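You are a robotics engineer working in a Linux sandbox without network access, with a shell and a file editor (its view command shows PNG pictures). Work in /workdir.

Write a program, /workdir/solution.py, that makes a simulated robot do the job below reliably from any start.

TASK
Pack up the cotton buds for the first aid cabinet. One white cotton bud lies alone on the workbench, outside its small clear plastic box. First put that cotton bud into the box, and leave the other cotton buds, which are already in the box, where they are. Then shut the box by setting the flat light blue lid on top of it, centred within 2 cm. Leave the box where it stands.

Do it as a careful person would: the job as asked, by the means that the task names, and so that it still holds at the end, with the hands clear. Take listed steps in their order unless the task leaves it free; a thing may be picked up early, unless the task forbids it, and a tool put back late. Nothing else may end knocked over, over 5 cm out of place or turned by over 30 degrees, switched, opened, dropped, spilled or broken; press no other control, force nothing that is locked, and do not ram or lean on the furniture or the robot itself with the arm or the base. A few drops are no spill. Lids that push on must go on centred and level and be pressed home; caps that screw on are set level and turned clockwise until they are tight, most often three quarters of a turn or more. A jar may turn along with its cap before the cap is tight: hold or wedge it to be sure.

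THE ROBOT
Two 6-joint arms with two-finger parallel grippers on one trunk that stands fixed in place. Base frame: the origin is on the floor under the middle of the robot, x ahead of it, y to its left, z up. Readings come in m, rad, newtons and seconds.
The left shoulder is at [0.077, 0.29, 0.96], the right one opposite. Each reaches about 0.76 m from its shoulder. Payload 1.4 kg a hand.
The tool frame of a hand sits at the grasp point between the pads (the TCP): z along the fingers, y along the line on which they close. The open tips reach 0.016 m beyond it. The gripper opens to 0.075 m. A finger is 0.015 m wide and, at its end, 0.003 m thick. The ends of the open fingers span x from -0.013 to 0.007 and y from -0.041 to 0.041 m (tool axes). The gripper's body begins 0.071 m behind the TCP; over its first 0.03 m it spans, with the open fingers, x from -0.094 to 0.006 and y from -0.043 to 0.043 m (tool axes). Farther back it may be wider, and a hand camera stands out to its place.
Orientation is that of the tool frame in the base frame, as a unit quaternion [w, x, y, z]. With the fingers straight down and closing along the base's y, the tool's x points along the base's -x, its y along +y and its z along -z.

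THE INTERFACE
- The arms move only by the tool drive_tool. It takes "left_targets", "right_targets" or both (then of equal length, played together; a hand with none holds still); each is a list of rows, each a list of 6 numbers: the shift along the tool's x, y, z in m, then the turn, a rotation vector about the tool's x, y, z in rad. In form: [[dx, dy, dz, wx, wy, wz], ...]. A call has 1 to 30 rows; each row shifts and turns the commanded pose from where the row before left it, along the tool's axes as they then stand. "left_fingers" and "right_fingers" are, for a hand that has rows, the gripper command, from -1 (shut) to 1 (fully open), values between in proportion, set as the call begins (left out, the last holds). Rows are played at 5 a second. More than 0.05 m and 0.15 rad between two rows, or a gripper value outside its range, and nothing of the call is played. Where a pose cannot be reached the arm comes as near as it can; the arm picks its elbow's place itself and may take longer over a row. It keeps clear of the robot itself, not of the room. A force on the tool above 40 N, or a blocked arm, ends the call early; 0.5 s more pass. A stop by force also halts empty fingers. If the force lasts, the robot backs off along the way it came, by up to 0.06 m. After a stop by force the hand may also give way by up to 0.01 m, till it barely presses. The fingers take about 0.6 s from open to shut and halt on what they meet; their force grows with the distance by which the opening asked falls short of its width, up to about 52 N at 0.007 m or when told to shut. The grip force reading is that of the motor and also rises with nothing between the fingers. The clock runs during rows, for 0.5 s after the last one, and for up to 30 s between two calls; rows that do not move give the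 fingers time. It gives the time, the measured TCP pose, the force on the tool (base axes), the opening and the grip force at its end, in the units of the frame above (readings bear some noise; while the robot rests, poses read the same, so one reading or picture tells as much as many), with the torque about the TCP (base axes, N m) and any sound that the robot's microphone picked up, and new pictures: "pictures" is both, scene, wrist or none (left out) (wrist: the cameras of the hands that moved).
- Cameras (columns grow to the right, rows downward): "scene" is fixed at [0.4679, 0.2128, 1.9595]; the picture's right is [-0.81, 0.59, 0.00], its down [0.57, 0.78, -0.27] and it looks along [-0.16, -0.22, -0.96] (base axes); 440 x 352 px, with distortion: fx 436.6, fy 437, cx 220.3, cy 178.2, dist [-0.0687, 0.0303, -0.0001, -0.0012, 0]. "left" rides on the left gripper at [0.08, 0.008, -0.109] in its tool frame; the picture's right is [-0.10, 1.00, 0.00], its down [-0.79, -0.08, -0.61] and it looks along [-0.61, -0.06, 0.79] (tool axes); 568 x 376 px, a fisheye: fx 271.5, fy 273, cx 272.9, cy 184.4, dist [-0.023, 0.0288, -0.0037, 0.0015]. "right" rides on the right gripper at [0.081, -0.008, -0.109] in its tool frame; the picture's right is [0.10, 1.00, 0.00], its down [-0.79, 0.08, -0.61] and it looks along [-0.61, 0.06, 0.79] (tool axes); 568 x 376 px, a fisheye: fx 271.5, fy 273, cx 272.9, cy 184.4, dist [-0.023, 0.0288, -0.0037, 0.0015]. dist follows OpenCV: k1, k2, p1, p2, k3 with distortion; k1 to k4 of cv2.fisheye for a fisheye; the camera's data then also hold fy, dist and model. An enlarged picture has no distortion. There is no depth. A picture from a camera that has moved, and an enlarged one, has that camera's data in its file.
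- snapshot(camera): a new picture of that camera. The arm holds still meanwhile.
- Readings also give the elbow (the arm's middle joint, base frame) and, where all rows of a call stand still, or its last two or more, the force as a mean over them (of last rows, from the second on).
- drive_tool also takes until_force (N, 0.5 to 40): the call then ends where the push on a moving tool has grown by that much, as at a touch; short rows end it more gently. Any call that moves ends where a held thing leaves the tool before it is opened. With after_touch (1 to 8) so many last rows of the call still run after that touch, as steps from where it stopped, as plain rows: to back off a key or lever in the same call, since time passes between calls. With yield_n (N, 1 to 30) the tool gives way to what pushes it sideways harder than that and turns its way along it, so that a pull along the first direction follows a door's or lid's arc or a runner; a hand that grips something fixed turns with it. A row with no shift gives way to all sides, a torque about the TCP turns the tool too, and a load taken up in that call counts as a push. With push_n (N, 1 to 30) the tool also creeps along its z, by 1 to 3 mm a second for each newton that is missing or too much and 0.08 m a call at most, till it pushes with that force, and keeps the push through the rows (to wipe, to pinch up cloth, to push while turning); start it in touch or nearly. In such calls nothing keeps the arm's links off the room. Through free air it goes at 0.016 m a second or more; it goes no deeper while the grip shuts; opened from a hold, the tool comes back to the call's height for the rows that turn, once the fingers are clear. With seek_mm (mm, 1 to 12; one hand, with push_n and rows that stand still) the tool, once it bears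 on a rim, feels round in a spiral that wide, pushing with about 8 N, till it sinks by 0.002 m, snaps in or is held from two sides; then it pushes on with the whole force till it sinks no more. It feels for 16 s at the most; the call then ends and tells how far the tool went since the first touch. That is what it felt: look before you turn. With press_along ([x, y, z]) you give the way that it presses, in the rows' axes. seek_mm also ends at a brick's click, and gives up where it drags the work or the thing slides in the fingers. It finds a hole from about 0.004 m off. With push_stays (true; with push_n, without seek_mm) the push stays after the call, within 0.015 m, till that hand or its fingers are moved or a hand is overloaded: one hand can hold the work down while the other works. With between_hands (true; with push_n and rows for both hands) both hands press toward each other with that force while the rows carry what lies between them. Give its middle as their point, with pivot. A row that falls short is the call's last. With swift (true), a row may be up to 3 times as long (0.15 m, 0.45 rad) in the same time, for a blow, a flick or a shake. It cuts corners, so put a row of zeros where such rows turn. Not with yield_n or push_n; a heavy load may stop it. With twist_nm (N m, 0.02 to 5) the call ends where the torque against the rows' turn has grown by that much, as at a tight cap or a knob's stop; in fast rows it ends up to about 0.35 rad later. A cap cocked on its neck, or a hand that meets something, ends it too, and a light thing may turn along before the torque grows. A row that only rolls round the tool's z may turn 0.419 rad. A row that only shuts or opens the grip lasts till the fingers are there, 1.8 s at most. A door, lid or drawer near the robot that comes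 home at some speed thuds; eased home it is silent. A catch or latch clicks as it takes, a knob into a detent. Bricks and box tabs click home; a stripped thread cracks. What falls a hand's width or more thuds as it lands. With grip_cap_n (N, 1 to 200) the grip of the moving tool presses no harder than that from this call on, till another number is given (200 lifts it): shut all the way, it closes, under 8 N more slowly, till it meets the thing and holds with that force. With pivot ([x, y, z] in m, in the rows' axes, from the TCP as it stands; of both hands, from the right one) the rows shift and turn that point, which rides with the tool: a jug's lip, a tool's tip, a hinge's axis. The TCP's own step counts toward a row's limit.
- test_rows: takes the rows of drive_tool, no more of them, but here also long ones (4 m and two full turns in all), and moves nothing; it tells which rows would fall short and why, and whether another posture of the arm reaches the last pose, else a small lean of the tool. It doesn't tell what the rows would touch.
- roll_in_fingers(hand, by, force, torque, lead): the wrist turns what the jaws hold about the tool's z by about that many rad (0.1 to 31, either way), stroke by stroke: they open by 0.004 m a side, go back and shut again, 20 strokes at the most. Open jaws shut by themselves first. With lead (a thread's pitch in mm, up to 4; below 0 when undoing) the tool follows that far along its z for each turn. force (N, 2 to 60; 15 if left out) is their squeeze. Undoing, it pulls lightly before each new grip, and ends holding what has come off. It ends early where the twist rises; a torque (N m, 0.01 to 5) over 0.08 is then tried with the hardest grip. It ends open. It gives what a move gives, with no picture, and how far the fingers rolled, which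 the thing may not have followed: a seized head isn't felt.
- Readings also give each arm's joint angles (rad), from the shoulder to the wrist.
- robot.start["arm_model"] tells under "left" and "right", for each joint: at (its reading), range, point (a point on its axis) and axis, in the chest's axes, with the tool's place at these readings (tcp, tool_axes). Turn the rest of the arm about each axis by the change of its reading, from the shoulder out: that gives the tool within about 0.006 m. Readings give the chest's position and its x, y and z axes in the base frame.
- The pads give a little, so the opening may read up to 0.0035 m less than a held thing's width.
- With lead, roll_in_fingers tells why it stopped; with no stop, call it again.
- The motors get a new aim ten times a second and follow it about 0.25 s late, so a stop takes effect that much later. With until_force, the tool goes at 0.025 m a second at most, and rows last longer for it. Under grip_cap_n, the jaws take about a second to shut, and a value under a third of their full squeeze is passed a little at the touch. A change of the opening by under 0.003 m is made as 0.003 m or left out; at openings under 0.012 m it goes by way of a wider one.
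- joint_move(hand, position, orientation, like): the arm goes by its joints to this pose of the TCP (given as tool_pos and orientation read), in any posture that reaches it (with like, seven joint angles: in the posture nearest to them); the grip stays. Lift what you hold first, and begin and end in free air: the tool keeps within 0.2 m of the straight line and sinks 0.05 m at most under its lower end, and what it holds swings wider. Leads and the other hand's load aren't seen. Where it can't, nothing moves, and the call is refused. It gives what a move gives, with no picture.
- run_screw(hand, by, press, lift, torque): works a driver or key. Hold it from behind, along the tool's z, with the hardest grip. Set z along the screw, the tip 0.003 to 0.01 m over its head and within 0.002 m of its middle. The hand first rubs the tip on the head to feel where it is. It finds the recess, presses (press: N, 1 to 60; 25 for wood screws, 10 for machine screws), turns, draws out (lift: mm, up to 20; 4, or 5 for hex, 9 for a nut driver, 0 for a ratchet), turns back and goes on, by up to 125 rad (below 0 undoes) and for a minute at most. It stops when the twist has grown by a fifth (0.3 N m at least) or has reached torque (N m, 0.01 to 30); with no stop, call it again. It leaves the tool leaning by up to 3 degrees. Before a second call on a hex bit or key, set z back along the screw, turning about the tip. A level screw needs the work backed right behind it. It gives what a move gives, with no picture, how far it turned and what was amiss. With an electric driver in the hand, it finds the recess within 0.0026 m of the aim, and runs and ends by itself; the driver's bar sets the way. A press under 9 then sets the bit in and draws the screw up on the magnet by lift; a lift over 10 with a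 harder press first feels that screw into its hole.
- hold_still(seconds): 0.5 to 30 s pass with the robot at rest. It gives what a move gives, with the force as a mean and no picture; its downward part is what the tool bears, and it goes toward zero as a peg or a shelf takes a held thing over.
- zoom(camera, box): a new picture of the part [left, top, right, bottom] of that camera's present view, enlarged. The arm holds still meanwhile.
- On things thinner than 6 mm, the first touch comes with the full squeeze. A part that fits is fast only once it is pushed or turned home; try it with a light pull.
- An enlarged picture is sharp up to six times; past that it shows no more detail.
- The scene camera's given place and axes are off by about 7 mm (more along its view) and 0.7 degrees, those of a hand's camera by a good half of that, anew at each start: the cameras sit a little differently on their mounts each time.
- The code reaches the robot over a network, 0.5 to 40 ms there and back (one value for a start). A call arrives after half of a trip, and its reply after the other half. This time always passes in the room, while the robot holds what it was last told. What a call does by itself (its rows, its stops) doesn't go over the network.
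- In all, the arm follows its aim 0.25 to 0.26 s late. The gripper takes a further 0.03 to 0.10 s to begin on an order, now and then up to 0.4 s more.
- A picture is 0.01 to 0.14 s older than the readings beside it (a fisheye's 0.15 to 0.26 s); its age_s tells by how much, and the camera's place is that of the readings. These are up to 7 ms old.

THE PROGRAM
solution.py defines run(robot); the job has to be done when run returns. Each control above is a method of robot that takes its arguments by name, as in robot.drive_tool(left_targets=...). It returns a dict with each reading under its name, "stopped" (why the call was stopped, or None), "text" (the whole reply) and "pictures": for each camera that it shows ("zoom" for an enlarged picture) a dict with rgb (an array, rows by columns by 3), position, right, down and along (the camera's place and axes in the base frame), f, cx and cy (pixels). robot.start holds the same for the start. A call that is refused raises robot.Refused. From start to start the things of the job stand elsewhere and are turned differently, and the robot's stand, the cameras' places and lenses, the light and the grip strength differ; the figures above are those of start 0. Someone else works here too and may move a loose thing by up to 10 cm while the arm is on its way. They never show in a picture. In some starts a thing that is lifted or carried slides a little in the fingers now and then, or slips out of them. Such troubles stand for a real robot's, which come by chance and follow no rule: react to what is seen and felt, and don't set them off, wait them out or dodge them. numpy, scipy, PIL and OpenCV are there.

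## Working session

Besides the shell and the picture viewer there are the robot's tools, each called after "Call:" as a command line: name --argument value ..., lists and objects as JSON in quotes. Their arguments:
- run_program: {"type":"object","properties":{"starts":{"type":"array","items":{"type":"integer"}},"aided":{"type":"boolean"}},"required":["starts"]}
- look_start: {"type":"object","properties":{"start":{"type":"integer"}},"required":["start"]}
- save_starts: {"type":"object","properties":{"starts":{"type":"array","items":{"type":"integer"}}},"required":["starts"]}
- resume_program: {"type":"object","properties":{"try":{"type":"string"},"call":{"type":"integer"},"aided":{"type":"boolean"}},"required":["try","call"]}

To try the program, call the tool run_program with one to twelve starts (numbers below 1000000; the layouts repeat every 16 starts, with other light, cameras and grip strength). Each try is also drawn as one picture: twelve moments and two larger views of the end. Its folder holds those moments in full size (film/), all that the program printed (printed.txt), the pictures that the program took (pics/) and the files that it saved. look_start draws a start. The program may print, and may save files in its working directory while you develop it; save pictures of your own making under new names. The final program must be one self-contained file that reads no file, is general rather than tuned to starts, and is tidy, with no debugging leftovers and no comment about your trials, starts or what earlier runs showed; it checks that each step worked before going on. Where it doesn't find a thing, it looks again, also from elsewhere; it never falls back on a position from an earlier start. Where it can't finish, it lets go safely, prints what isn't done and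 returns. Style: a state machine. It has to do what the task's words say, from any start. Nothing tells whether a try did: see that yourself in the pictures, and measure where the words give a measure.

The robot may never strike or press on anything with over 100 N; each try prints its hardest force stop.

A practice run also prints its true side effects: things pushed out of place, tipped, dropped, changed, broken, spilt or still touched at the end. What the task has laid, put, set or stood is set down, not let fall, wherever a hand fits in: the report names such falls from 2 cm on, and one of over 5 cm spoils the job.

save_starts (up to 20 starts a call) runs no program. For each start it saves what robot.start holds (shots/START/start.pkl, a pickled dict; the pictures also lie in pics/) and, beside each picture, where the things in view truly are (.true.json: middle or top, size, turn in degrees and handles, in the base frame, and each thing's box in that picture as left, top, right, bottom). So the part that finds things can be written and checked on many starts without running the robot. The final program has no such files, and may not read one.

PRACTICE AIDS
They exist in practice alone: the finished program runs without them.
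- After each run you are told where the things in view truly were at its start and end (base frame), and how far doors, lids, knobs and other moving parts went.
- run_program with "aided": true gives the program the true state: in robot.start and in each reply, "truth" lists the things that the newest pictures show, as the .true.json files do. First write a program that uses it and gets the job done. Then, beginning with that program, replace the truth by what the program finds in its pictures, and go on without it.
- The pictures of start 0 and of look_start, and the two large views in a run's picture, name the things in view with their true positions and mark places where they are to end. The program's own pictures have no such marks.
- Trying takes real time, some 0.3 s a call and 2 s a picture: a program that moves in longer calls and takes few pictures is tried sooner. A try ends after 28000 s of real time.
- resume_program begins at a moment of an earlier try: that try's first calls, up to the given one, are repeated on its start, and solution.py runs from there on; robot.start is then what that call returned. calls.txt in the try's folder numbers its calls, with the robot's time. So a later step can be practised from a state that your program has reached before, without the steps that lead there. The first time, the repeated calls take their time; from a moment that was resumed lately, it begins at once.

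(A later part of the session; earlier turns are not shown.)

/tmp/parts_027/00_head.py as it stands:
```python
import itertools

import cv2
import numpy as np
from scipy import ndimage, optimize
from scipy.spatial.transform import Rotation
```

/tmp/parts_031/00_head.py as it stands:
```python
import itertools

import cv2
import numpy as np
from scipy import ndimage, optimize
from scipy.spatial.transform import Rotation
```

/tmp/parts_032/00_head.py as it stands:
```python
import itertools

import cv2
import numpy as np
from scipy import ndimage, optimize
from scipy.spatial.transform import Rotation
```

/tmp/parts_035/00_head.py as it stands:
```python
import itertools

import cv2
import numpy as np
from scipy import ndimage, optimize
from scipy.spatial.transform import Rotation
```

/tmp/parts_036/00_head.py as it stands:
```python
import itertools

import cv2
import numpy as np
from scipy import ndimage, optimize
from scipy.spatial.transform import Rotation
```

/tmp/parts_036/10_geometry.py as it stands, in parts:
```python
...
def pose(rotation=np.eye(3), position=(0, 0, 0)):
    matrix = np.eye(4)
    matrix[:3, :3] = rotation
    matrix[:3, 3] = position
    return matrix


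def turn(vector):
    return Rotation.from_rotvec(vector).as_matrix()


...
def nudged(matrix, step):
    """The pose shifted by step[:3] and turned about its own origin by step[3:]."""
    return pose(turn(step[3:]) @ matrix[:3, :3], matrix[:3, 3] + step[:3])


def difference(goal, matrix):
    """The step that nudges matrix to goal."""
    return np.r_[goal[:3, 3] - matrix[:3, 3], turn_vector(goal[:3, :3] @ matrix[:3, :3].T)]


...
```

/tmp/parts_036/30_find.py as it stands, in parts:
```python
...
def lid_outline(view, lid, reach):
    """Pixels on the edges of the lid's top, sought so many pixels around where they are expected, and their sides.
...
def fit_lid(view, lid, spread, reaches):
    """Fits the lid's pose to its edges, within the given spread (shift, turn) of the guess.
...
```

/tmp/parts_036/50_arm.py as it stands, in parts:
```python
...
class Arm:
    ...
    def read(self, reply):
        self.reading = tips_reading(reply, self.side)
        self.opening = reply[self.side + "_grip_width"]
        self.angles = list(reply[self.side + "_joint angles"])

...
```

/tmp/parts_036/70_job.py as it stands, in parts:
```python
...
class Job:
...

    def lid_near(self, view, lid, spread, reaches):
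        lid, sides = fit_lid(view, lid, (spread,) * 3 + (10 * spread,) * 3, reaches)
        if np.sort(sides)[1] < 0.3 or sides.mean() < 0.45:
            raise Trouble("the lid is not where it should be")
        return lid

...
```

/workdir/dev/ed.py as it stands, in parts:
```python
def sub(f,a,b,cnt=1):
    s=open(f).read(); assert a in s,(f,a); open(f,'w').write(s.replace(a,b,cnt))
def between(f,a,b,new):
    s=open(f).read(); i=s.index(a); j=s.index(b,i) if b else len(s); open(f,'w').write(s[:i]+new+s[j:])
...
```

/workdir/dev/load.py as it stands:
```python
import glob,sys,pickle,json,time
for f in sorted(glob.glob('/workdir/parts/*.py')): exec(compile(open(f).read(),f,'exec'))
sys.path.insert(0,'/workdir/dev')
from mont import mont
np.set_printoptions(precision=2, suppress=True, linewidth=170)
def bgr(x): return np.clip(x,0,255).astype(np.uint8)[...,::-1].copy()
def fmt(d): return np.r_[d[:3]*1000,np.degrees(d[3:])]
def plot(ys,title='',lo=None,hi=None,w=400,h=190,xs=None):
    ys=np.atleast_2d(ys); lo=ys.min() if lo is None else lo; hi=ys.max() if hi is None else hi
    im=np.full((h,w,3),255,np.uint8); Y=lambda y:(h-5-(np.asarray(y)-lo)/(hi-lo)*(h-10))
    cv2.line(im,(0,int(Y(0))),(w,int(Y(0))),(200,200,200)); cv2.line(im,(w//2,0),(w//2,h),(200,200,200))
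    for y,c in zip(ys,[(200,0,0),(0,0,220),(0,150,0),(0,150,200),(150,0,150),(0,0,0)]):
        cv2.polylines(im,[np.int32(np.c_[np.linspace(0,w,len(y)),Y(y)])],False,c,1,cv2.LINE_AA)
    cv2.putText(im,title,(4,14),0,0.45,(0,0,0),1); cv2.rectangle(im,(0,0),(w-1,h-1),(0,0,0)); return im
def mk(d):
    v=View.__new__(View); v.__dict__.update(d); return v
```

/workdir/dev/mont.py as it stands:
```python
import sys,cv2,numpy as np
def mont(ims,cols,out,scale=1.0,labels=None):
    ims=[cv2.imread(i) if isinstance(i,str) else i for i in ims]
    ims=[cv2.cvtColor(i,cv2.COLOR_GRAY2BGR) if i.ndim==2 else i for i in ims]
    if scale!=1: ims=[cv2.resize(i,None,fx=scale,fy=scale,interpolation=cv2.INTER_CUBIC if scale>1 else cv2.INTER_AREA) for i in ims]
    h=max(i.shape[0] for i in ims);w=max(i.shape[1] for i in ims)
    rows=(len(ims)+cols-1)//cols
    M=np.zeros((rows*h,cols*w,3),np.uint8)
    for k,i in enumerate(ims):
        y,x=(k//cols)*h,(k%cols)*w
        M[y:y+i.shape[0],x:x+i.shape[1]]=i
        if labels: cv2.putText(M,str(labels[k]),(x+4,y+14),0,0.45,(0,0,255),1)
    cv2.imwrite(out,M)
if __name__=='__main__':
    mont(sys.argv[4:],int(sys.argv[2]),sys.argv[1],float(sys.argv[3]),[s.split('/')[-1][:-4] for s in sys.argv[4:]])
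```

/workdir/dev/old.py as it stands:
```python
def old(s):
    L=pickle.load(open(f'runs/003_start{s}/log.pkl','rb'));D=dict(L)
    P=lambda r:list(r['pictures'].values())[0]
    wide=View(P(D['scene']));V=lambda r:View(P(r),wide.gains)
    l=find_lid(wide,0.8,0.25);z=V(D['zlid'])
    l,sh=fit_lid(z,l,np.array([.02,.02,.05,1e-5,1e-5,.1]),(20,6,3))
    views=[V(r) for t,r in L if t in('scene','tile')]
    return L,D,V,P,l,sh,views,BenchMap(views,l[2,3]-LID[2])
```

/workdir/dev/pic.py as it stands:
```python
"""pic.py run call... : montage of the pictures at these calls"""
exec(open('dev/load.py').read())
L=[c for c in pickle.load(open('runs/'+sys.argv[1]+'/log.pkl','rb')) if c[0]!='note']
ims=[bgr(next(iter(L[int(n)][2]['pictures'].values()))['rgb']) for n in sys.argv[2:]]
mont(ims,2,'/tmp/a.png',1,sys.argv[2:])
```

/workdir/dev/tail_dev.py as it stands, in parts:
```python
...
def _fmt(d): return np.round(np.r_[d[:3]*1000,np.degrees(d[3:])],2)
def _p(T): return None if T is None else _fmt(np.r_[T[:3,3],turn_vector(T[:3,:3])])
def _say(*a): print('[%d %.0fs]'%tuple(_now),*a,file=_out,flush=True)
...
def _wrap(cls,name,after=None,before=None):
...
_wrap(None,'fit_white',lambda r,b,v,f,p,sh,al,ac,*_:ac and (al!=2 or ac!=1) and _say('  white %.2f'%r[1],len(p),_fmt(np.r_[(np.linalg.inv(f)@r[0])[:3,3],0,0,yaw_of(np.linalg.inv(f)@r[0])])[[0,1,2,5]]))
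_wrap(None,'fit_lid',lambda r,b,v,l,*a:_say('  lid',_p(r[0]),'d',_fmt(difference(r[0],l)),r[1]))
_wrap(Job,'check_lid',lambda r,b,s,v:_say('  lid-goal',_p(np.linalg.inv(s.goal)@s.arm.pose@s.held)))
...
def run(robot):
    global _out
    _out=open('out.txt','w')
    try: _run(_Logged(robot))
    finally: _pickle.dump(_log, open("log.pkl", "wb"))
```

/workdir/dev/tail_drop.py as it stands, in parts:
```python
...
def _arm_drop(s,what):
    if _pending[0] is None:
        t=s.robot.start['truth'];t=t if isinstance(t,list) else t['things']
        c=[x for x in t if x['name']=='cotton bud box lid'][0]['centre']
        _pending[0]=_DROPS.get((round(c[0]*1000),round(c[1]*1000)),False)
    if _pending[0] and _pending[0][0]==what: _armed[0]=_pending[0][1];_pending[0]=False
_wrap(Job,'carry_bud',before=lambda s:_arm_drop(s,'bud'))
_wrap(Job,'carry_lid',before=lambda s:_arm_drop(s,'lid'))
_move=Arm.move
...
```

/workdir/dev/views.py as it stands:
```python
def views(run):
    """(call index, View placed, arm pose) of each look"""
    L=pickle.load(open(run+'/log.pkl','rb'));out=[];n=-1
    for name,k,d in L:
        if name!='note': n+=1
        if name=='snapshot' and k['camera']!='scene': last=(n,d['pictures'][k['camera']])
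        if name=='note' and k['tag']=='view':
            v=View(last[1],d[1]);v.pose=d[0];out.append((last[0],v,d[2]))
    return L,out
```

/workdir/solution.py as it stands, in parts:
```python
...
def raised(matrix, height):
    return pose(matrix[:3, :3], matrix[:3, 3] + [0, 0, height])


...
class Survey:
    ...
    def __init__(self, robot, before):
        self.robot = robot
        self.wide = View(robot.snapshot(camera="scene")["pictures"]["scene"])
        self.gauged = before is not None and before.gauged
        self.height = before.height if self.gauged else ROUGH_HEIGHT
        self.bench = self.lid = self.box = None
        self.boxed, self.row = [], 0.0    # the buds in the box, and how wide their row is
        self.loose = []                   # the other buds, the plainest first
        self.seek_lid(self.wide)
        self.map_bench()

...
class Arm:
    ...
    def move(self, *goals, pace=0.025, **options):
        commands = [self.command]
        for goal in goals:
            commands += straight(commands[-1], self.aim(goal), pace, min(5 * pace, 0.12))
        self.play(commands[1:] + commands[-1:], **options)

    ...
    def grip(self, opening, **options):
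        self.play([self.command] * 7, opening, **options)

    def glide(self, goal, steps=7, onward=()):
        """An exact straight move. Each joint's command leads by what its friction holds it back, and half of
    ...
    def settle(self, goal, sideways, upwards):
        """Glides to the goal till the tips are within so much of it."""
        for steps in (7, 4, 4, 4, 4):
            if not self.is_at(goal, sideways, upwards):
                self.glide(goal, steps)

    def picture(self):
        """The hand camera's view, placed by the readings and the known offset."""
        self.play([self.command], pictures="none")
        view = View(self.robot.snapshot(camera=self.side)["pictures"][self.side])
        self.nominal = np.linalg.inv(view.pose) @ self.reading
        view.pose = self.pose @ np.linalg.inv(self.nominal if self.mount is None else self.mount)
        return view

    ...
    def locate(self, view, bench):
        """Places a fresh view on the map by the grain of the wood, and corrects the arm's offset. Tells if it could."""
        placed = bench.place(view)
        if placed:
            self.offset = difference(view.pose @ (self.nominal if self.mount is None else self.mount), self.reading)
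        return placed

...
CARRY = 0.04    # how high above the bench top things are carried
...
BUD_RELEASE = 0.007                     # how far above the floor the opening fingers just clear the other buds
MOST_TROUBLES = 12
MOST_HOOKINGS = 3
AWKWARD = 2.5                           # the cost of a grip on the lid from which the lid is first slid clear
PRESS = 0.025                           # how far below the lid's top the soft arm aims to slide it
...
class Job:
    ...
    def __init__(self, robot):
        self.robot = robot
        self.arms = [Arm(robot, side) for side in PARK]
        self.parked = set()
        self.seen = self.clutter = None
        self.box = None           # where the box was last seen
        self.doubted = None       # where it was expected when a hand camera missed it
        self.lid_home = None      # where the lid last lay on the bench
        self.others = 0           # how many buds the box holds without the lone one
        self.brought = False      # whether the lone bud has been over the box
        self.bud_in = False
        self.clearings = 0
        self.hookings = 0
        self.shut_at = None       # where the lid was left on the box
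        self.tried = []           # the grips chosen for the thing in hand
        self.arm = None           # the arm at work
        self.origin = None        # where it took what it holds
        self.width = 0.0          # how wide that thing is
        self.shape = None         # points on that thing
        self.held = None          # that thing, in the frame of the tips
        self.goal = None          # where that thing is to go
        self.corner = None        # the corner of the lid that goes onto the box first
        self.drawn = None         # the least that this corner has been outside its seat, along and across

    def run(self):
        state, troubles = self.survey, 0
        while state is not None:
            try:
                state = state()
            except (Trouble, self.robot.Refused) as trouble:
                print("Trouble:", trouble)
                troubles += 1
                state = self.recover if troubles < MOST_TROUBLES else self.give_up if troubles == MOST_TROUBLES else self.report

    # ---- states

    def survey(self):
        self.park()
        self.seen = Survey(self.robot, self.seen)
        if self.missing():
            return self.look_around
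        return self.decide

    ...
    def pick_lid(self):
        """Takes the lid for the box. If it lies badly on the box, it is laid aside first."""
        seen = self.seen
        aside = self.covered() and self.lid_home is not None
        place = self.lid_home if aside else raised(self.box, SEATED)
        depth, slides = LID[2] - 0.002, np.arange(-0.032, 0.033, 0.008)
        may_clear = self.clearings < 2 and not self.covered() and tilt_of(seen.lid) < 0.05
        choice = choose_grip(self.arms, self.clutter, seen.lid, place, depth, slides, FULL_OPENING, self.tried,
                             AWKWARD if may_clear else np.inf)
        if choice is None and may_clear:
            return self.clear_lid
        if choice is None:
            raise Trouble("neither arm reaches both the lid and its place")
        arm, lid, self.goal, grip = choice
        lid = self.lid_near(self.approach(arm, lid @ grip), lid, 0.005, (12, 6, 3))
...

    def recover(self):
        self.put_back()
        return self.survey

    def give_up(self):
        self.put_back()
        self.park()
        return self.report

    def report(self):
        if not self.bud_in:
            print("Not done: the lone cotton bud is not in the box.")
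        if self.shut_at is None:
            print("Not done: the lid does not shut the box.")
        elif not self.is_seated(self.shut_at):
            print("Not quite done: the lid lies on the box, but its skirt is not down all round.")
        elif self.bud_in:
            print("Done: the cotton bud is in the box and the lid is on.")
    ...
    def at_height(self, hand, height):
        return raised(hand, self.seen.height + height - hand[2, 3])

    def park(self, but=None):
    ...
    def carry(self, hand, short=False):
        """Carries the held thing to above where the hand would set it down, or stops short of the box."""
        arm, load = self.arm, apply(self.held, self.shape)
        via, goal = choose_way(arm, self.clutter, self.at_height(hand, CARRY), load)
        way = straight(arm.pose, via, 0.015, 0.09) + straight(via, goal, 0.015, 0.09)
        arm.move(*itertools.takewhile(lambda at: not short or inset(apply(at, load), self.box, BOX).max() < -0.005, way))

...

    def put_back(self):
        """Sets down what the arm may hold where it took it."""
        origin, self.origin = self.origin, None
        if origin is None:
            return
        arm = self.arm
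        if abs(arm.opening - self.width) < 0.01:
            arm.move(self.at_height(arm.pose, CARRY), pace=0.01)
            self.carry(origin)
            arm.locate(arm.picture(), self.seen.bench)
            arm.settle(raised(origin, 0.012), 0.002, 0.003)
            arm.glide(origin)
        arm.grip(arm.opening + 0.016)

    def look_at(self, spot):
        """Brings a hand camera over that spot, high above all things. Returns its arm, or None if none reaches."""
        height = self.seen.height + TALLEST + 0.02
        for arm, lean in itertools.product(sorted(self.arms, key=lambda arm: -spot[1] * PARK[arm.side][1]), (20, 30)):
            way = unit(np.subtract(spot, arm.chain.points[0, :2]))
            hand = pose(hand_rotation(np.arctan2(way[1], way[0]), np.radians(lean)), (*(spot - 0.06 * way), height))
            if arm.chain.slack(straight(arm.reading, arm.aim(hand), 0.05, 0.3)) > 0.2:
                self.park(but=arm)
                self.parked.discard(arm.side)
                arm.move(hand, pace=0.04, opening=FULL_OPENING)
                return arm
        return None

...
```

```bash
cd /workdir && awk -F'[][ ]' '$2>=147 && $2<=195' runs/036_start4009/out.txt | grep -v 'lid-goal' | cut -c1-150; echo; awk -F'[][ ]' '$2>=212' runs/036_start4013/out.txt | cut -c1-150
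```

```text
[147 128s]   look 0.77 off [-11.75   3.22 -18.94   0.97  -0.14   0.7 ] d [-0.21  0.17 -0.58  0.12  0.19  0.06] z 38.8 w 0.0593
[147 128s]   lid [493.62  42.47 807.45   0.29  -0.07   0.5 ] d [-0.49  0.39  0.31  0.15  0.3   0.47] [0.37 1.   0.97 0.73]
[147 128s] == carry_lid
[147 128s]   way [-30.  60.   0.   0.   0.   0.]
[150 132s]   look 0.80 off [ -9.91   4.54 -19.01   0.98  -0.17   1.12] d [ 1.84  1.32 -0.07  0.01 -0.03  0.42] z 41.4 w 0.0592
[150 132s]   lid [433.07 -11.48 807.39   1.7    3.79 -54.07] d [ 0.52 -1.35 -2.73  3.3   2.93 -0.81] [0.67 1.   0.8  0.97]
[151 134s]   way [ 0. 60.  0.  0.  0.  0.]
[154 138s]   look 0.81 off [ -8.05   3.6  -21.55   1.16  -0.19   1.17] d [ 1.85 -0.94 -2.54  0.18 -0.02  0.06] z 40.1 w 0.0592
[154 138s]   lid [ 424.52 -120.58  805.28    4.17    3.47  -88.6 ] d [-0.04  0.17 -1.94  4.68  0.06  0.13] [1.   1.   0.67 1.  ]
[154 138s]   REL lid me [ 3.77  0.52 39.39] true [ 5.  1. 39.] bias [-1.23 -0.48  0.39] tilt 5 box [0.43, -0.12, 0.791] -90.0 0
[154 138s]   stands True
[154 138s] == hook_lid
[161 144s]   glide [ -0.05   2.35  -2.93 -10.73   8.94  -0.64] err [-0.07  0.85 -0.1   0.21 -0.26 -0.11]
[163 145s]   look 0.76 off [-10.06   1.04 -21.57   1.06  -0.19   0.73] d [-2.01 -2.56 -0.01 -0.09  0.   -0.44] z 37.0 w 0.0592
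[163 145s]   lid [ 420.06 -107.38  805.27   -6.27   -2.18  -89.83] d [-2.66 11.62  0.23  0.13 -5.83  0.5 ] [0.9  0.57 0.83 0.23]
[163 145s]   REL lid me [-0.7  13.71 39.38] true [ 2.  1. 39.] bias [-2.7  12.71  0.38] tilt 10 box [0.43, -0.12, 0.791] -90.0 0
[170 151s]   glide [  4.28 -10.06  -0.18  -0.38   5.97   0.01] err [ 0.59  0.25  1.2   0.27 -0.18  0.12]
[172 152s]   look 0.72 off [-10.1    1.11 -22.03   1.13  -0.15   0.72] d [-0.04  0.07 -0.47  0.06  0.03 -0.01] z 37.7 w 0.0592
[172 152s]   lid [ 428.22 -123.96  805.37  -16.04    6.08  -89.35] d [ 2.51 -6.94 -0.85 -0.99  5.64 -0.64] [1.  0.5 0.8 1. ]
[172 152s]   REL lid me [ 7.47 -2.86 39.48] true [ 7. -8. 40.] bias [ 0.47  5.14 -0.52] tilt 15 box [0.43, -0.12, 0.791] -90.0 0
[179 157s]   glide [-2.84  6.61  0.02  0.65 -5.49  0.54] err [ 0.02  0.68 -0.56 -0.09  0.19 -0.08]
[181 158s]   look 0.75 off [ -8.36   3.06 -22.6    1.15   0.06   1.11] d [ 1.74  1.95 -0.57  0.03  0.21  0.39] z 36.6 w 0.0592
[181 158s]   lid [ 426.92 -118.76  804.5   -11.12    3.17  -88.64] d [ 0.18 -3.99  0.3   0.79  0.19  0.33] [1.  0.5 1.  1. ]
[181 158s]   REL lid me [ 6.16  2.34 38.61] true [ 6.  1. 38.] bias [0.16 1.34 0.61] tilt 10 box [0.43, -0.12, 0.791] -90.0 0
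[188 164s]   glide [-1.71  1.29 -8.87 -0.73 -0.58 -0.64] err [-0.76  0.26 -0.86  0.03  0.17 -0.01]
[190 165s]   look 0.73 off [ -9.46   2.17 -22.09   1.23  -0.06   0.96] d [-1.09 -0.88  0.51  0.08 -0.12 -0.15] z 27.4 w 0.0592
[190 165s]   lid [ 423.11 -118.31  795.42  -11.4     2.54  -89.61] d [ 0.11 -0.28 -0.03 -0.01  0.24 -0.11] [1.  0.9 1.  1. ]
[190 165s]   REL lid me [ 2.35  2.78 29.53] true [ 3.  2. 29.] bias [-0.65  0.78  0.53] tilt 10 box [0.43, -0.12, 0.791] -90.0 0

[212 199s]   look 0.85 off [ -5.82  -5.54 -12.65   2.62  -0.07  -1.82] d [ 0.2   0.76 -1.04  0.05  0.13  0.15] z 38.5 w 0.0592
[212 199s]   lid [467.28  19.36 815.28  -0.3   -0.27 -42.79] d [ 0.09 -0.05 -0.03 -0.11  0.02 -0.08] [0.87 1.   0.8  0.93]
[212 199s]   lid-goal [-154.05   48.82   20.87   -0.02   -0.4    47.21]
[212 199s] == carry_lid
[212 199s]   way [ 0. 60.  0.  0.  0.  0.]
[215 203s]   look 0.81 off [ -3.16  -5.52 -12.1    2.08  -0.97  -1.49] d [ 2.66  0.02  0.55 -0.54 -0.9   0.32] z 42.3 w 0.0592
[215 203s]   lid [442.24 -22.69 819.2    0.43  -1.93 -70.52] d [-0.12 -0.06  0.05  0.05 -0.24 -0.07] [0.7  0.97 0.8  1.  ]
[215 203s]   lid-goal [-112.     23.77   24.79    1.58   -1.     19.47]
[216 204s]   way [  0. -30.   0.   0.   0.   0.]
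[217 209s] STOPPED stopped in row 9 (left hand): the held thing left the tool; the commanded pose is now the measured one
[217 209s] TROUBLE the left arm stopped short: stopped in row 9 (left hand): the held thing left the tool; the commanded pose is now the measured one
[217 209s] == recover
[218 211s] == survey
[219 213s]   way [0. 0. 0. 0. 0. 0.]
[223 218s]   lid [ 424.09 -131.51  800.96   -0.      0.     90.51] d [ 2.09  4.49 15.35 -0.   -0.    0.51] [1. 1. 1. 1.]
[223 218s]   lid [ 423.3  -132.9   797.26   -0.53    0.83   90.59] d [-0.78 -1.39 -3.7  -0.86  0.19  0.08] [1. 1. 1. 1.]
[231 218s]   h 0.7712114221050876 lid [ 423.3  -132.9   797.26   -0.53    0.83   90.59] box None row 0.0 boxed [] loose []
[231 218s] == decide
[231 218s] == pick_lid
[231 218s]   grip left yaw -89 -> -43 lean 35 slide 24 cpu 2.5
[231 218s]   way [0. 0. 0. 0. 0. 0.]
[235 229s]   tips [-2.03  1.67  4.32  0.01  0.04  0.05]
[237 229s]   look 0.83 off [ -0.62  -7.39 -13.55   1.88  -1.1   -1.48] d [ 2.54 -1.87 -1.45 -0.2  -0.13  0.01] z 104.2 w 0.0748
[237 229s]   lid [ 422.83 -133.21  795.48   -0.51    0.1   -89.51] d [-0.48 -0.3  -1.79  0.6   0.2  -0.1 ] [0.9 0.  1.  1. ]
[237 229s] == survey
[238 231s]   way [0. 0. 0. 0. 0. 0.]
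[242 237s]   lid [ 424.06 -131.57  800.8    -0.      0.     90.49] d [ 2.06  4.43 15.19 -0.   -0.    0.49] [1. 1. 1. 1.]
[242 237s]   lid [ 423.29 -132.92  797.23   -0.55    0.83   90.6 ] d [-0.77 -1.35 -3.57 -0.88  0.17  0.12] [1. 1. 1. 1.]
[250 237s]   h 0.7712114221050876 lid [ 423.29 -132.92  797.23   -0.55    0.83   90.6 ] box None row 0.0 boxed [] loose []
[250 237s] == decide
[250 237s] == report
```

```bash
cd /workdir && python dev/pic.py 036_start4009 154 163 172 181; sed -n 1,40p dev/t_lid.py; ls dev/t5*.py dev/t6*.py | xargs -I{} sh -c 'echo {} $(head -1 {} | cut -c1-100)'
```

```text
exec(open('dev/load.py').read());exec(open('dev/views.py').read());exec(open('dev/old_lidfit.py').read());exec(open('dev/old.py').read())
import re
L,V=views('runs/009_start0')
lids={}
for l in open('runs/009_start0/out.txt'):
    m=re.match(r'\[(\d+) .*   lid \[(.*?)\]',l)
    if m: lids[int(m[1])]=np.array(m[2].split(),float)
rng=np.random.default_rng(0);ims=[]
for n,v,p in V:
    if n in lids:
        x=lids[n];lid=pose(turn(np.radians(x[3:])),x[:3]/1e3)
        f,sh=fit_lid(v,lid,(.005,)*3+(.05,)*3,(16,6,3))
        es=[np.abs(fmt(difference(fit_lid(v,nudged(lid,np.r_[rng.normal(0,.002,3),rng.normal(0,.03,3)]),(.005,)*3+(.05,)*3,(16,6,3))[0],f))).max() for _ in range(6)]
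        h=np.linalg.inv(p)@f
        print(n,fmt(difference(f,lid)),sh,'held',fmt(np.r_[h[:3,3],turn_vector(hand_rotation(0,np.radians(35))@h[:3,:3])]),'conv %.2f'%max(es))
for s in (12,8,7,4,13,27):
    L,D,Vv,P,l,sh,vs,bm=old(s);z=Vv(D['zlid'])
    l0,sh0=fit_lid0([z],l,np.array([.02,.02,.05,1e-5,1e-5,.1]),(20,6,3))
    print(s,fmt(difference(l,l0)),sh,sh0)
dev/t5.py exec(open('dev/load.py').read())
dev/t50.py exec(open('dev/load.py').read())
dev/t51.py exec(open('dev/load.py').read())
dev/t52.py exec(open('dev/load.py').read())
dev/t53.py exec(open('dev/load.py').read())
dev/t54.py exec(open('dev/load.py').read())
dev/t55.py exec(open('dev/load.py').read())
dev/t56.py exec(open('dev/load.py').read())
dev/t57.py """stores the first survey of one run per layout, with the true things"""
dev/t58.py """true clearances of planned grips and ways. usage: t58.py real|random N"""
dev/t59.py exec(open('dev/load.py').read())
dev/t6.py exec(open('dev/load.py').read())
dev/t60.py exec(open('dev/load.py').read())
dev/t61.py exec(open('dev/load.py').read())
dev/t62.py exec(open('dev/load.py').read())
dev/t63.py import glob,re,numpy as np,os
dev/t64.py import glob,re,numpy as np,os
dev/t65.py import glob,re,numpy as np,os
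dev/t66.py """where did moved things end up"""
dev/t67.py import sys
```

View /tmp/a.png

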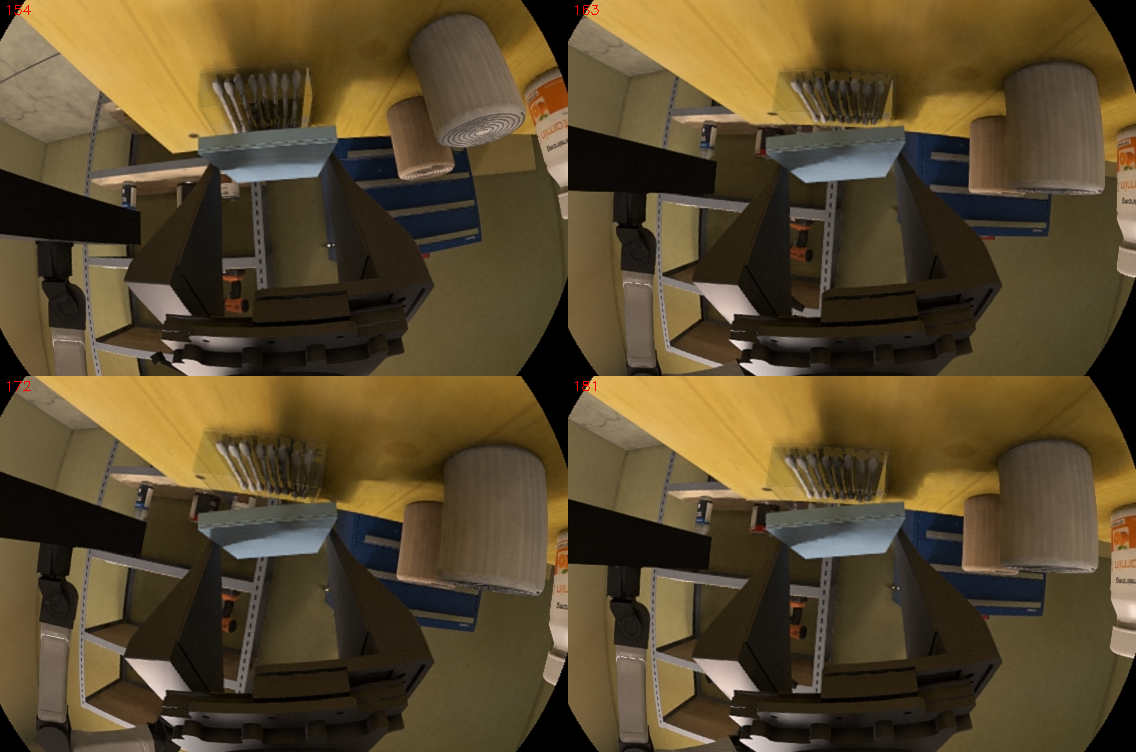

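```bash
cd /workdir && cat dev/views.py; cat > dev/t68.py <<'E'
exec(open('dev/load.py').read());exec(open('dev/views.py').read())
import re,os
rows=[]
for d in sorted(glob.glob('runs/03[0-6]*')+glob.glob('runs/02[67]*')):
    T=open(d+'/out.txt').read().splitlines()
    L,V=views(d);V={n:v for n,v,p in V}
    for i,l in enumerate(T):
        if 'lid-goal' in l:
            m=re.match(r'\[(\d+) .*   lid \[(.*?)\] d \[(.*?)\]',T[i-1]);n=int(m[1])
            x,dd=(np.array(m[k].split(),float) for k in(2,3));got=pose(turn(np.radians(x[3:])),x[:3]/1e3)
            exp=nudged(got,-np.r_[dd[:3]/1e3,np.radians(dd[3:])])
            b=re.search(r'REL lid.*bias \[(.*?)\]',T[i+1]);bias=np.array(b[1].split(),float) if b else None
            sp=(.005,)*3+(.05,)*3
            rows.append((d[5:],n,got,exp,bias,[fit_lid(V[n],exp,sp,r) for r in((16,6,3),(6,3),(3,3))]))
pickle.dump(rows,open('/tmp/lidrows.pkl','wb'))
E
time python dev/t68.py; cat > dev/t69.py <<'E'
exec(open('dev/load.py').read())
rows=pickle.load(open('/tmp/lidrows.pkl','rb'));print(len(rows))
for d,n,got,exp,bias,fits in rows:
    w,nar,_=fits
    if np.linalg.norm((w[0]-nar[0])[:3,3])>0.0012:
        err=lambda f:(f-got)[:3,3]*1e3+(bias if bias is not None else 0)
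        print(d,n,'T' if bias is not None else '-','exp',err(exp).round(1),'wide',err(w[0]).round(1),'%.2f'%w[1].sum(),'narrow',err(nar[0]).round(1),'%.2f'%nar[1].sum())
E
python dev/t69.py
```

```text
def views(run):
    """(call index, View placed, arm pose) of each look"""
    L=pickle.load(open(run+'/log.pkl','rb'));out=[];n=-1
    for name,k,d in L:
        if name!='note': n+=1
        if name=='snapshot' and k['camera']!='scene': last=(n,d['pictures'][k['camera']])
        if name=='note' and k['tag']=='view':
            v=View(last[1],d[1]);v.pose=d[0];out.append((last[0],v,d[2]))
    return L,out
446
026_start1021 448 T exp [-0.1  0.1  1.5] wide [-0.1  0.1 -0.4] 3.93 narrow [ 0.1 -4.1 -0.5] 3.20
027_start1021 182 T exp [-0.6  0.   1.5] wide [-0.5 -0.  -0.5] 3.73 narrow [-0.4 -4.7 -0.6] 2.73
027_start3012 121 - exp [ 7.9 -0.   0.2] wide [-0.1 -0.   0. ] 2.90 narrow [8.9 0.  0.2] 3.90
027_start3012 126 - exp [-8.8 -0.1 -0.3] wide [-0. -0.  0.] 3.70 narrow [-8.9 -0.1 -0.4] 2.87
027_start3019 142 - exp [ 0.4 -0.4 -6.5] wide [-0. -0.  0.] 2.97 narrow [-0.2 -2.2 -6.1] 1.70
030_start3012 150 - exp [7.3 0.2 0.3] wide [ 0.2  0.  -0.1] 2.87 narrow [ 9.1 -0.1  0.2] 3.80
030_start3012 155 - exp [-9.   0.1 -0.3] wide [-0. -0. -0.] 3.60 narrow [-9.2  0.1 -0.3] 2.77
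031_start1019 231 T exp [-0.2  1.1  2.8] wide [-0.3  1.  -0.3] 3.80 narrow [-0.3  6.6 -0.9] 2.97
031_start3019 273 T exp [-0.7  1.4  4.9] wide [-0.4 -4.   0.1] 3.33 narrow [-0.7 -7.4  1.7] 2.53
031_start3019 282 T exp [-0.9 -4.1  0.3] wide [-1.   0.8  0.3] 3.80 narrow [-1.  -4.   0.3] 3.10
031_start3019 385 T exp [  1.7 -10.2   6.9] wide [  2.  -10.7  -0.5] 3.90 narrow [  0.9 -15.1   3.6] 1.83
033_start3035 149 - exp [ 8.6  0.2 -0.4] wide [ 0.1 -0.  -0. ] 3.07 narrow [10.3 -0.4  0.2] 3.83
033_start3035 154 - exp [-10.4   0.3  -0.3] wide [-0.  0.  0.] 3.77 narrow [-10.4   0.2  -0.1] 2.90
034_start1019 163 T exp [-0.2 -0.3  3.4] wide [-0.1 -0.5 -0.1] 3.87 narrow [-0.  -5.9 -0.3] 2.53
035_start4004 132 - exp [8.7 0.3 0.3] wide [ 0.  -0.1 -0. ] 2.90 narrow [8.8 0.  0.3] 3.97
035_start4004 137 - exp [-8.9  0.  -0.3] wide [-0.  0.  0.] 3.40 narrow [-9.   0.  -0.3] 2.77
035_start4005 216 - exp [0.1 0.  3.5] wide [-0.  0.  0.] 3.67 narrow [ 4.9  0.2 -0.5] 3.03
036_start4009 163 T exp [-0.   1.1  0.2] wide [-2.7 12.9  0.4] 2.50 narrow [0.1 1.4 0.1] 3.77
real	0m33.489s
user	0m31.341s
sys	0m2.027s
```

```bash
cd /workdir && cat > dev/t68.py <<'E'
exec(open('dev/load.py').read());exec(open('dev/views.py').read())
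import re,os
rows=[];R=((16,6,3),(6,3),(16,12,6,3),(10,5,3))
for d in sorted(glob.glob('runs/03[0-6]*')+glob.glob('runs/02[67]*')):
    T=open(d+'/out.txt').read().splitlines()
    L,V=views(d);V={n:v for n,v,p in V}
    for i,l in enumerate(T[:-2]):
        m=re.match(r'\[(\d+) .*   lid \[(.*?)\] d \[(.*?)\] \[(.*?)\]',l)
        if m and int(m[1]) in V and '  look' in T[i-1]:
            n=int(m[1])
            x,dd,sd=(np.array(m[k].split(),float) for k in(2,3,4));got=pose(turn(np.radians(x[3:])),x[:3]/1e3)
            exp=nudged(got,-np.r_[dd[:3]/1e3,np.radians(dd[3:])])
            b=re.search(r'REL lid.*bias \[(.*?)\]',T[i+2]);bias=np.array(b[1].split(),float) if b else None
            sp=(.005,)*3+(.05,)*3
            rows.append((d[5:],n,got,sd,'lid-goal' in T[i+1],bias,[fit_lid(V[n],exp,sp,r) for r in R]))
pickle.dump(rows,open('/tmp/lidrows.pkl','wb'))
E
time python dev/t68.py; cat > dev/t69.py <<'E'
exec(open('dev/load.py').read())
rows=pickle.load(open('/tmp/lidrows.pkl','rb'));print(len(rows))
ok=lambda s:np.sort(s)[1]>=.3 and s.mean()>=.45
for d,n,got,sd,held,bias,fits in rows:
    best=max(fits+[(got,sd)],key=lambda f:f[1].sum())
    c={'old':(got,sd),'01':max(fits[:2],key=lambda f:f[1].sum()),'21':max(fits[1:3],key=lambda f:f[1].sum())}
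    dev={k:np.linalg.norm((f[0]-best[0])[:3,3])*1e3 for k,f in c.items()}
    if max(dev.values())>1.0 or len({ok(f[1]) for f in c.values()})>1:
        print(d,n,'held' if held else 'free',' '.join('%s %.1f (%.2f%s)'%(k,dev[k],c[k][1].sum(),'' if ok(c[k][1]) else ' X') for k in c),'best',None if bias is None else ((best[0]-got)[:3,3]*1e3+bias).round(1))
E
python dev/t69.py
```

```text
689
027_start3012 121 held old 8.9 (2.93) 01 0.0 (3.90) 21 0.0 (3.90) best None
030_start3012 150 held old 9.1 (2.87) 01 0.0 (3.80) 21 0.0 (3.80) best None
031_start3019 124 free old 0.0 (3.77) 01 4.3 (3.10) 21 4.3 (3.07) best None
031_start3019 214 free old 0.0 (3.20) 01 3.5 (2.93) 21 3.4 (2.93) best None
031_start3019 385 held old 0.0 (3.97) 01 0.0 (3.90) 21 4.1 (3.63) best [  2.  -10.7  -0.5]
031_start3051 110 free old 0.0 (3.33) 01 4.3 (3.00) 21 4.2 (3.00) best None
033_start3035 149 held old 10.3 (3.06) 01 0.0 (3.83) 21 0.0 (3.83) best None
035_start4004 132 held old 8.8 (2.93) 01 0.0 (3.97) 21 0.0 (3.97) best None
036_start4009 163 held old 11.6 (2.53) 01 0.0 (3.77) 21 0.0 (3.77) best [0.1 1.4 0.1]
036_start4009 172 held old 4.3 (3.30) 01 4.4 (3.30) 21 0.0 (3.70) best [ 0.6  0.9 -0.2]
real	1m18.330s
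user	1m16.511s
sys	0m1.244s
```

```bash
cd /workdir && cat > dev/t70.py <<'E'
exec(open('dev/load.py').read());exec(open('dev/views.py').read())
import re,os
ims=[]
for d,n in (('031_start3019',124),('031_start3019',214),('031_start3051',110)):
    T=open('runs/'+d+'/out.txt').read().splitlines();L,V=views('runs/'+d);V={n:v for n,v,p in V}
    for l in T:
        m=re.match(r'\[(\d+) .*   lid \[(.*?)\] d \[(.*?)\] \[(.*?)\]',l)
        if m and abs(int(m[1])-n)<12: print(l[:130])
        if m and int(m[1])==n:
            x,dd,sd=(np.array(m[k].split(),float) for k in(2,3,4));got=pose(turn(np.radians(x[3:])),x[:3]/1e3)
            exp=nudged(got,-np.r_[dd[:3]/1e3,np.radians(dd[3:])])
            im=bgr(V[n].rgb)
            for r in((16,6,3),(12,6,3),(8,4,3),(6,3),(4,3)):
                f,s=fit_lid(V[n],exp,(.005,)*3+(.05,)*3,r);print('    ',r,fmt(difference(f,exp)),s)
            for p in lid_outline(V[n],exp,4)[0]: cv2.circle(im,tuple(np.int32(p.round()).tolist()),0,(0,0,255))
            ims.append(cv2.resize(im[:200,120:440],None,fx=2,fy=2))
mont(ims,2,'/tmp/a.png',1,['a','b','c'])
E
python dev/t70.py
```

```text
[124 137s]   lid [563.41  -9.44 783.08  -0.02   2.58  -0.07] d [ 4.37 -0.05 -0.64 -0.01  2.58  0.14] [1.   1.   0.77 1.  ]
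     (16, 6, 3) [ 0.08 -0.09 -0.   -0.16 -0.19 -0.03] [1.  0.1 1.  1. ]
     (12, 6, 3) [ 0.07 -0.08 -0.   -0.17 -0.19 -0.02] [1.  0.1 1.  1. ]
     (8, 4, 3) [ 0.08 -0.08 -0.01 -0.19 -0.19 -0.03] [1.  0.1 1.  1. ]
     (6, 3) [ 0.08 -0.08 -0.04 -0.23 -0.23 -0.03] [1.   0.07 1.   1.  ]
     (4, 3) [ 0.08 -0.08 -0.04 -0.24 -0.23 -0.03] [1.   0.07 1.   1.  ]
[132 150s]   lid [559.05  -9.35 783.84   0.     0.    -0.21] d [-0.95 -2.35 -7.02  0.    0.   -0.21] [1. 1. 1. 1.]
[214 242s]   lid [561.82  -9.83 783.64   0.12   2.82  -0.03] d [ 3.36 -0.72 -0.22  0.13  2.82  0.09] [1.   0.23 0.97 1.  ]
     (16, 6, 3) [-0.08 -0.7   0.26 -0.05  0.2  -0.01] [1.   0.   0.93 1.  ]
     (12, 6, 3) [-0.13 -0.7   0.26 -0.07  0.16 -0.02] [1.   0.   0.93 1.  ]
     (8, 4, 3) [-0.09 -0.7   0.25 -0.03  0.19 -0.02] [1.   0.   0.93 1.  ]
     (6, 3) [-0.02 -0.7   0.25 -0.04  0.24 -0.02] [1.   0.   0.93 1.  ]
     (4, 3) [-0.02 -0.7   0.24 -0.03  0.24 -0.02] [1.   0.   0.93 1.  ]
[221 254s]   lid [558.46  -9.12 783.83   0.     0.    -0.12] d [-0.54 -2.12 -7.04  0.    0.   -0.12] [1. 1. 1. 1.]
[110 95s]   lid [567.71   3.68 778.45  -0.02   2.84  -0.53] d [ 4.36 -0.35 -0.45 -0.01  2.84 -0.12] [1.   0.33 1.   1.  ]
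     (16, 6, 3) [ 0.14 -0.29  0.08 -0.09 -0.09 -0.06] [1. 0. 1. 1.]
     (12, 6, 3) [ 0.14 -0.29  0.07 -0.09 -0.09 -0.06] [1. 0. 1. 1.]
     (8, 4, 3) [ 0.19 -0.29  0.06 -0.09 -0.06 -0.05] [1. 0. 1. 1.]
     (6, 3) [ 0.2  -0.29  0.05 -0.13 -0.09 -0.06] [1. 0. 1. 1.]
     (4, 3) [ 0.23 -0.29  0.03 -0.13 -0.08 -0.06] [1. 0. 1. 1.]
[117 117s]   lid [563.38   4.   778.82  -0.    -0.    -0.38] d [ 0.38  2.   -7.24 -0.   -0.   -0.38] [1.  1.  0.9 1. ]
```

View /tmp/a.png

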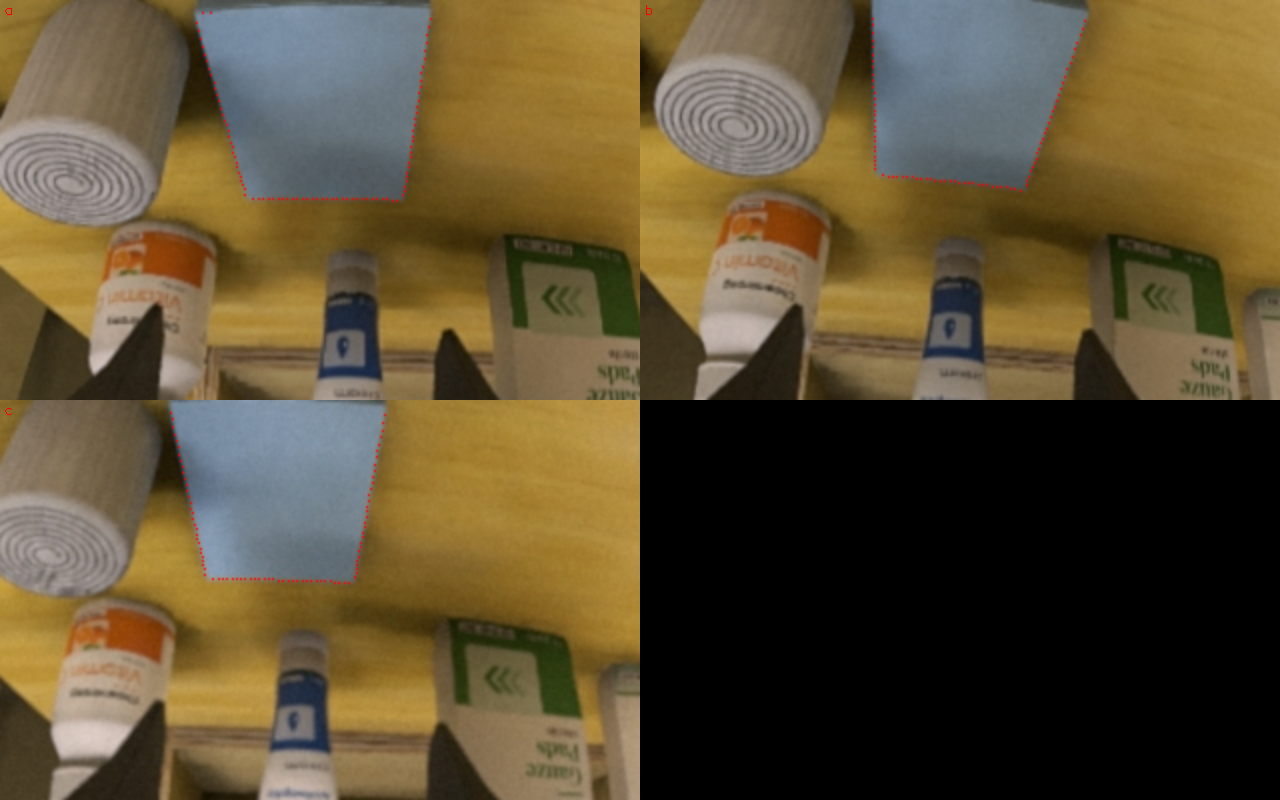

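```bash
cd /workdir && python - <<'E'
exec(open('dev/ed.py').read())
import re
s=open(J).read()
s=re.sub(r', 0\.005, \(\d+, \d+, \d+\)\)',')',s)
open(J,'w').write(s)
between(J,'    def lid_near(','        if np.sort(sides)','''    def lid_near(self, view, lid):
        """A wide search follows a lid that has shifted; a narrow one is not misled by other edges."""
        fits = [fit_lid(view, lid, (0.005,) * 3 + (0.05,) * 3, reaches) for reaches in ((16, 6, 3), (6, 3))]
        lid, sides = max(fits, key=lambda fit: fit[1].sum())
''')
sub(T,"_wrap(None,'fit_lid',lambda r,b,v,l,*a:_say('  lid',_p(r[0]),'d',_fmt(difference(r[0],l)),r[1]))",
"""_fits=[]
_wrap(None,'fit_lid',lambda r,b,v,l,sp,*a:_fits.append(r) if sp[0]==0.005 else _say('  lid',_p(r[0]),'d',_fmt(difference(r[0],l)),r[1]))
_wrap(Job,'lid_near',lambda r,b,s,v,l:_say('  lid',_p(r),'d',_fmt(difference(r,l)),max((f[1] for f in _fits[-2:]),key=sum)))""")
E
grep -n 'lid_near' parts/70_job.py
```

```text
180:        lid = self.lid_near(self.approach(arm, lid @ grip), lid)
185:        lid = self.lid_near(arm.look(seen.bench), lid)
187:        lid = self.lid_near(arm.look(seen.bench), lid)
215:        self.lid_near(self.approach(arm, top @ grip), lid)
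217:        self.lid_near(arm.look(self.seen.bench), lid)
284:        lid = self.lid_near(arm.look(self.seen.bench), lid)
445:    def lid_near(self, view, lid):
468:        self.held = np.linalg.inv(self.arm.pose) @ self.lid_near(view, self.arm.pose @ self.held)
```

```bash
cd /workdir && python - <<'E'
exec(open('dev/ed.py').read())
sub('parts/00_head.py','import itertools','import contextlib\nimport itertools')
sub(J,'MOST_TROUBLES = 12\n','MOST_SURVEYS = 18\n')
sub(J,'''        self.robot = robot
        self.arms =''','''        self.robot = robot
        self.faults = (Trouble, robot.Refused, ValueError, cv2.error)    # the last two come of pictures that nothing fits
        self.arms =''')
sub(J,'''        self.clearings = 0
        self.hookings = 0
''','''        self.surveys = self.clearings = self.hookings = 0
''')
between(J,'    def run(self):','    # ---- states','''    def run(self):
        state = self.survey
        while state is not None:
            try:
                state = state()
            except self.faults as fault:
                print("Trouble:", fault)
                state = self.recover

''')
sub(J,'''    def survey(self):
        self.park()
''','''    def survey(self):
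        self.surveys += 1
        if self.surveys > MOST_SURVEYS:
            return self.give_up
        self.park()
''')
sub(J,'''        self.put_back()
        self.park()
        return self.report
''','''        with contextlib.suppress(*self.faults):
            self.park()
        return self.report
''')
between(J,'    def put_back(self):','    def look_at(','')
between(J,'    def recover(self):','    def give_up(','''    def recover(self):
        """Sets down what the arm may hold where it took it, and lets go in any case."""
        arm, origin, self.origin = self.arm, self.origin, None
        if origin is None:
            return self.survey
        try:
            if abs(arm.opening - self.width) < 0.01:
                arm.move(self.at_height(arm.pose, CARRY), pace=0.01)
                self.carry(origin)
                arm.locate(arm.picture(), self.seen.bench)
                arm.settle(raised(origin, 0.012), 0.002, 0.003)
                arm.glide(origin)
        finally:
            arm.grip(arm.opening + 0.016)
        return self.survey

''')
sub(J,'MOST_HOOKINGS = 3\n','MOST_CLEARINGS = 2\nMOST_HOOKINGS = 3\n')
sub(J,'self.clearings < 2 and','self.clearings < MOST_CLEARINGS and')
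s=open('dev/tail_drop.py').read()
s=s.replace("_wrap(Job,'carry_lid',before=lambda s:_arm_drop(s,'lid'))","_wrap(Job,'carry',before=lambda s,h,short=False:s.width and not short and _arm_drop(s,'lid'))")
open('dev/tail_drop.py','w').write(s)
E
dev/build.sh dev/tail_dev.py dev/tail_drop.py && python -c "import ast;ast.parse(open('solution.py').read())"; python -c "print([(s,s%16) for s in (4031,4016,4028,4029,4030,4023)])"
```

```text
[(4031, 15), (4016, 0), (4028, 12), (4029, 13), (4030, 14), (4023, 7)]
```

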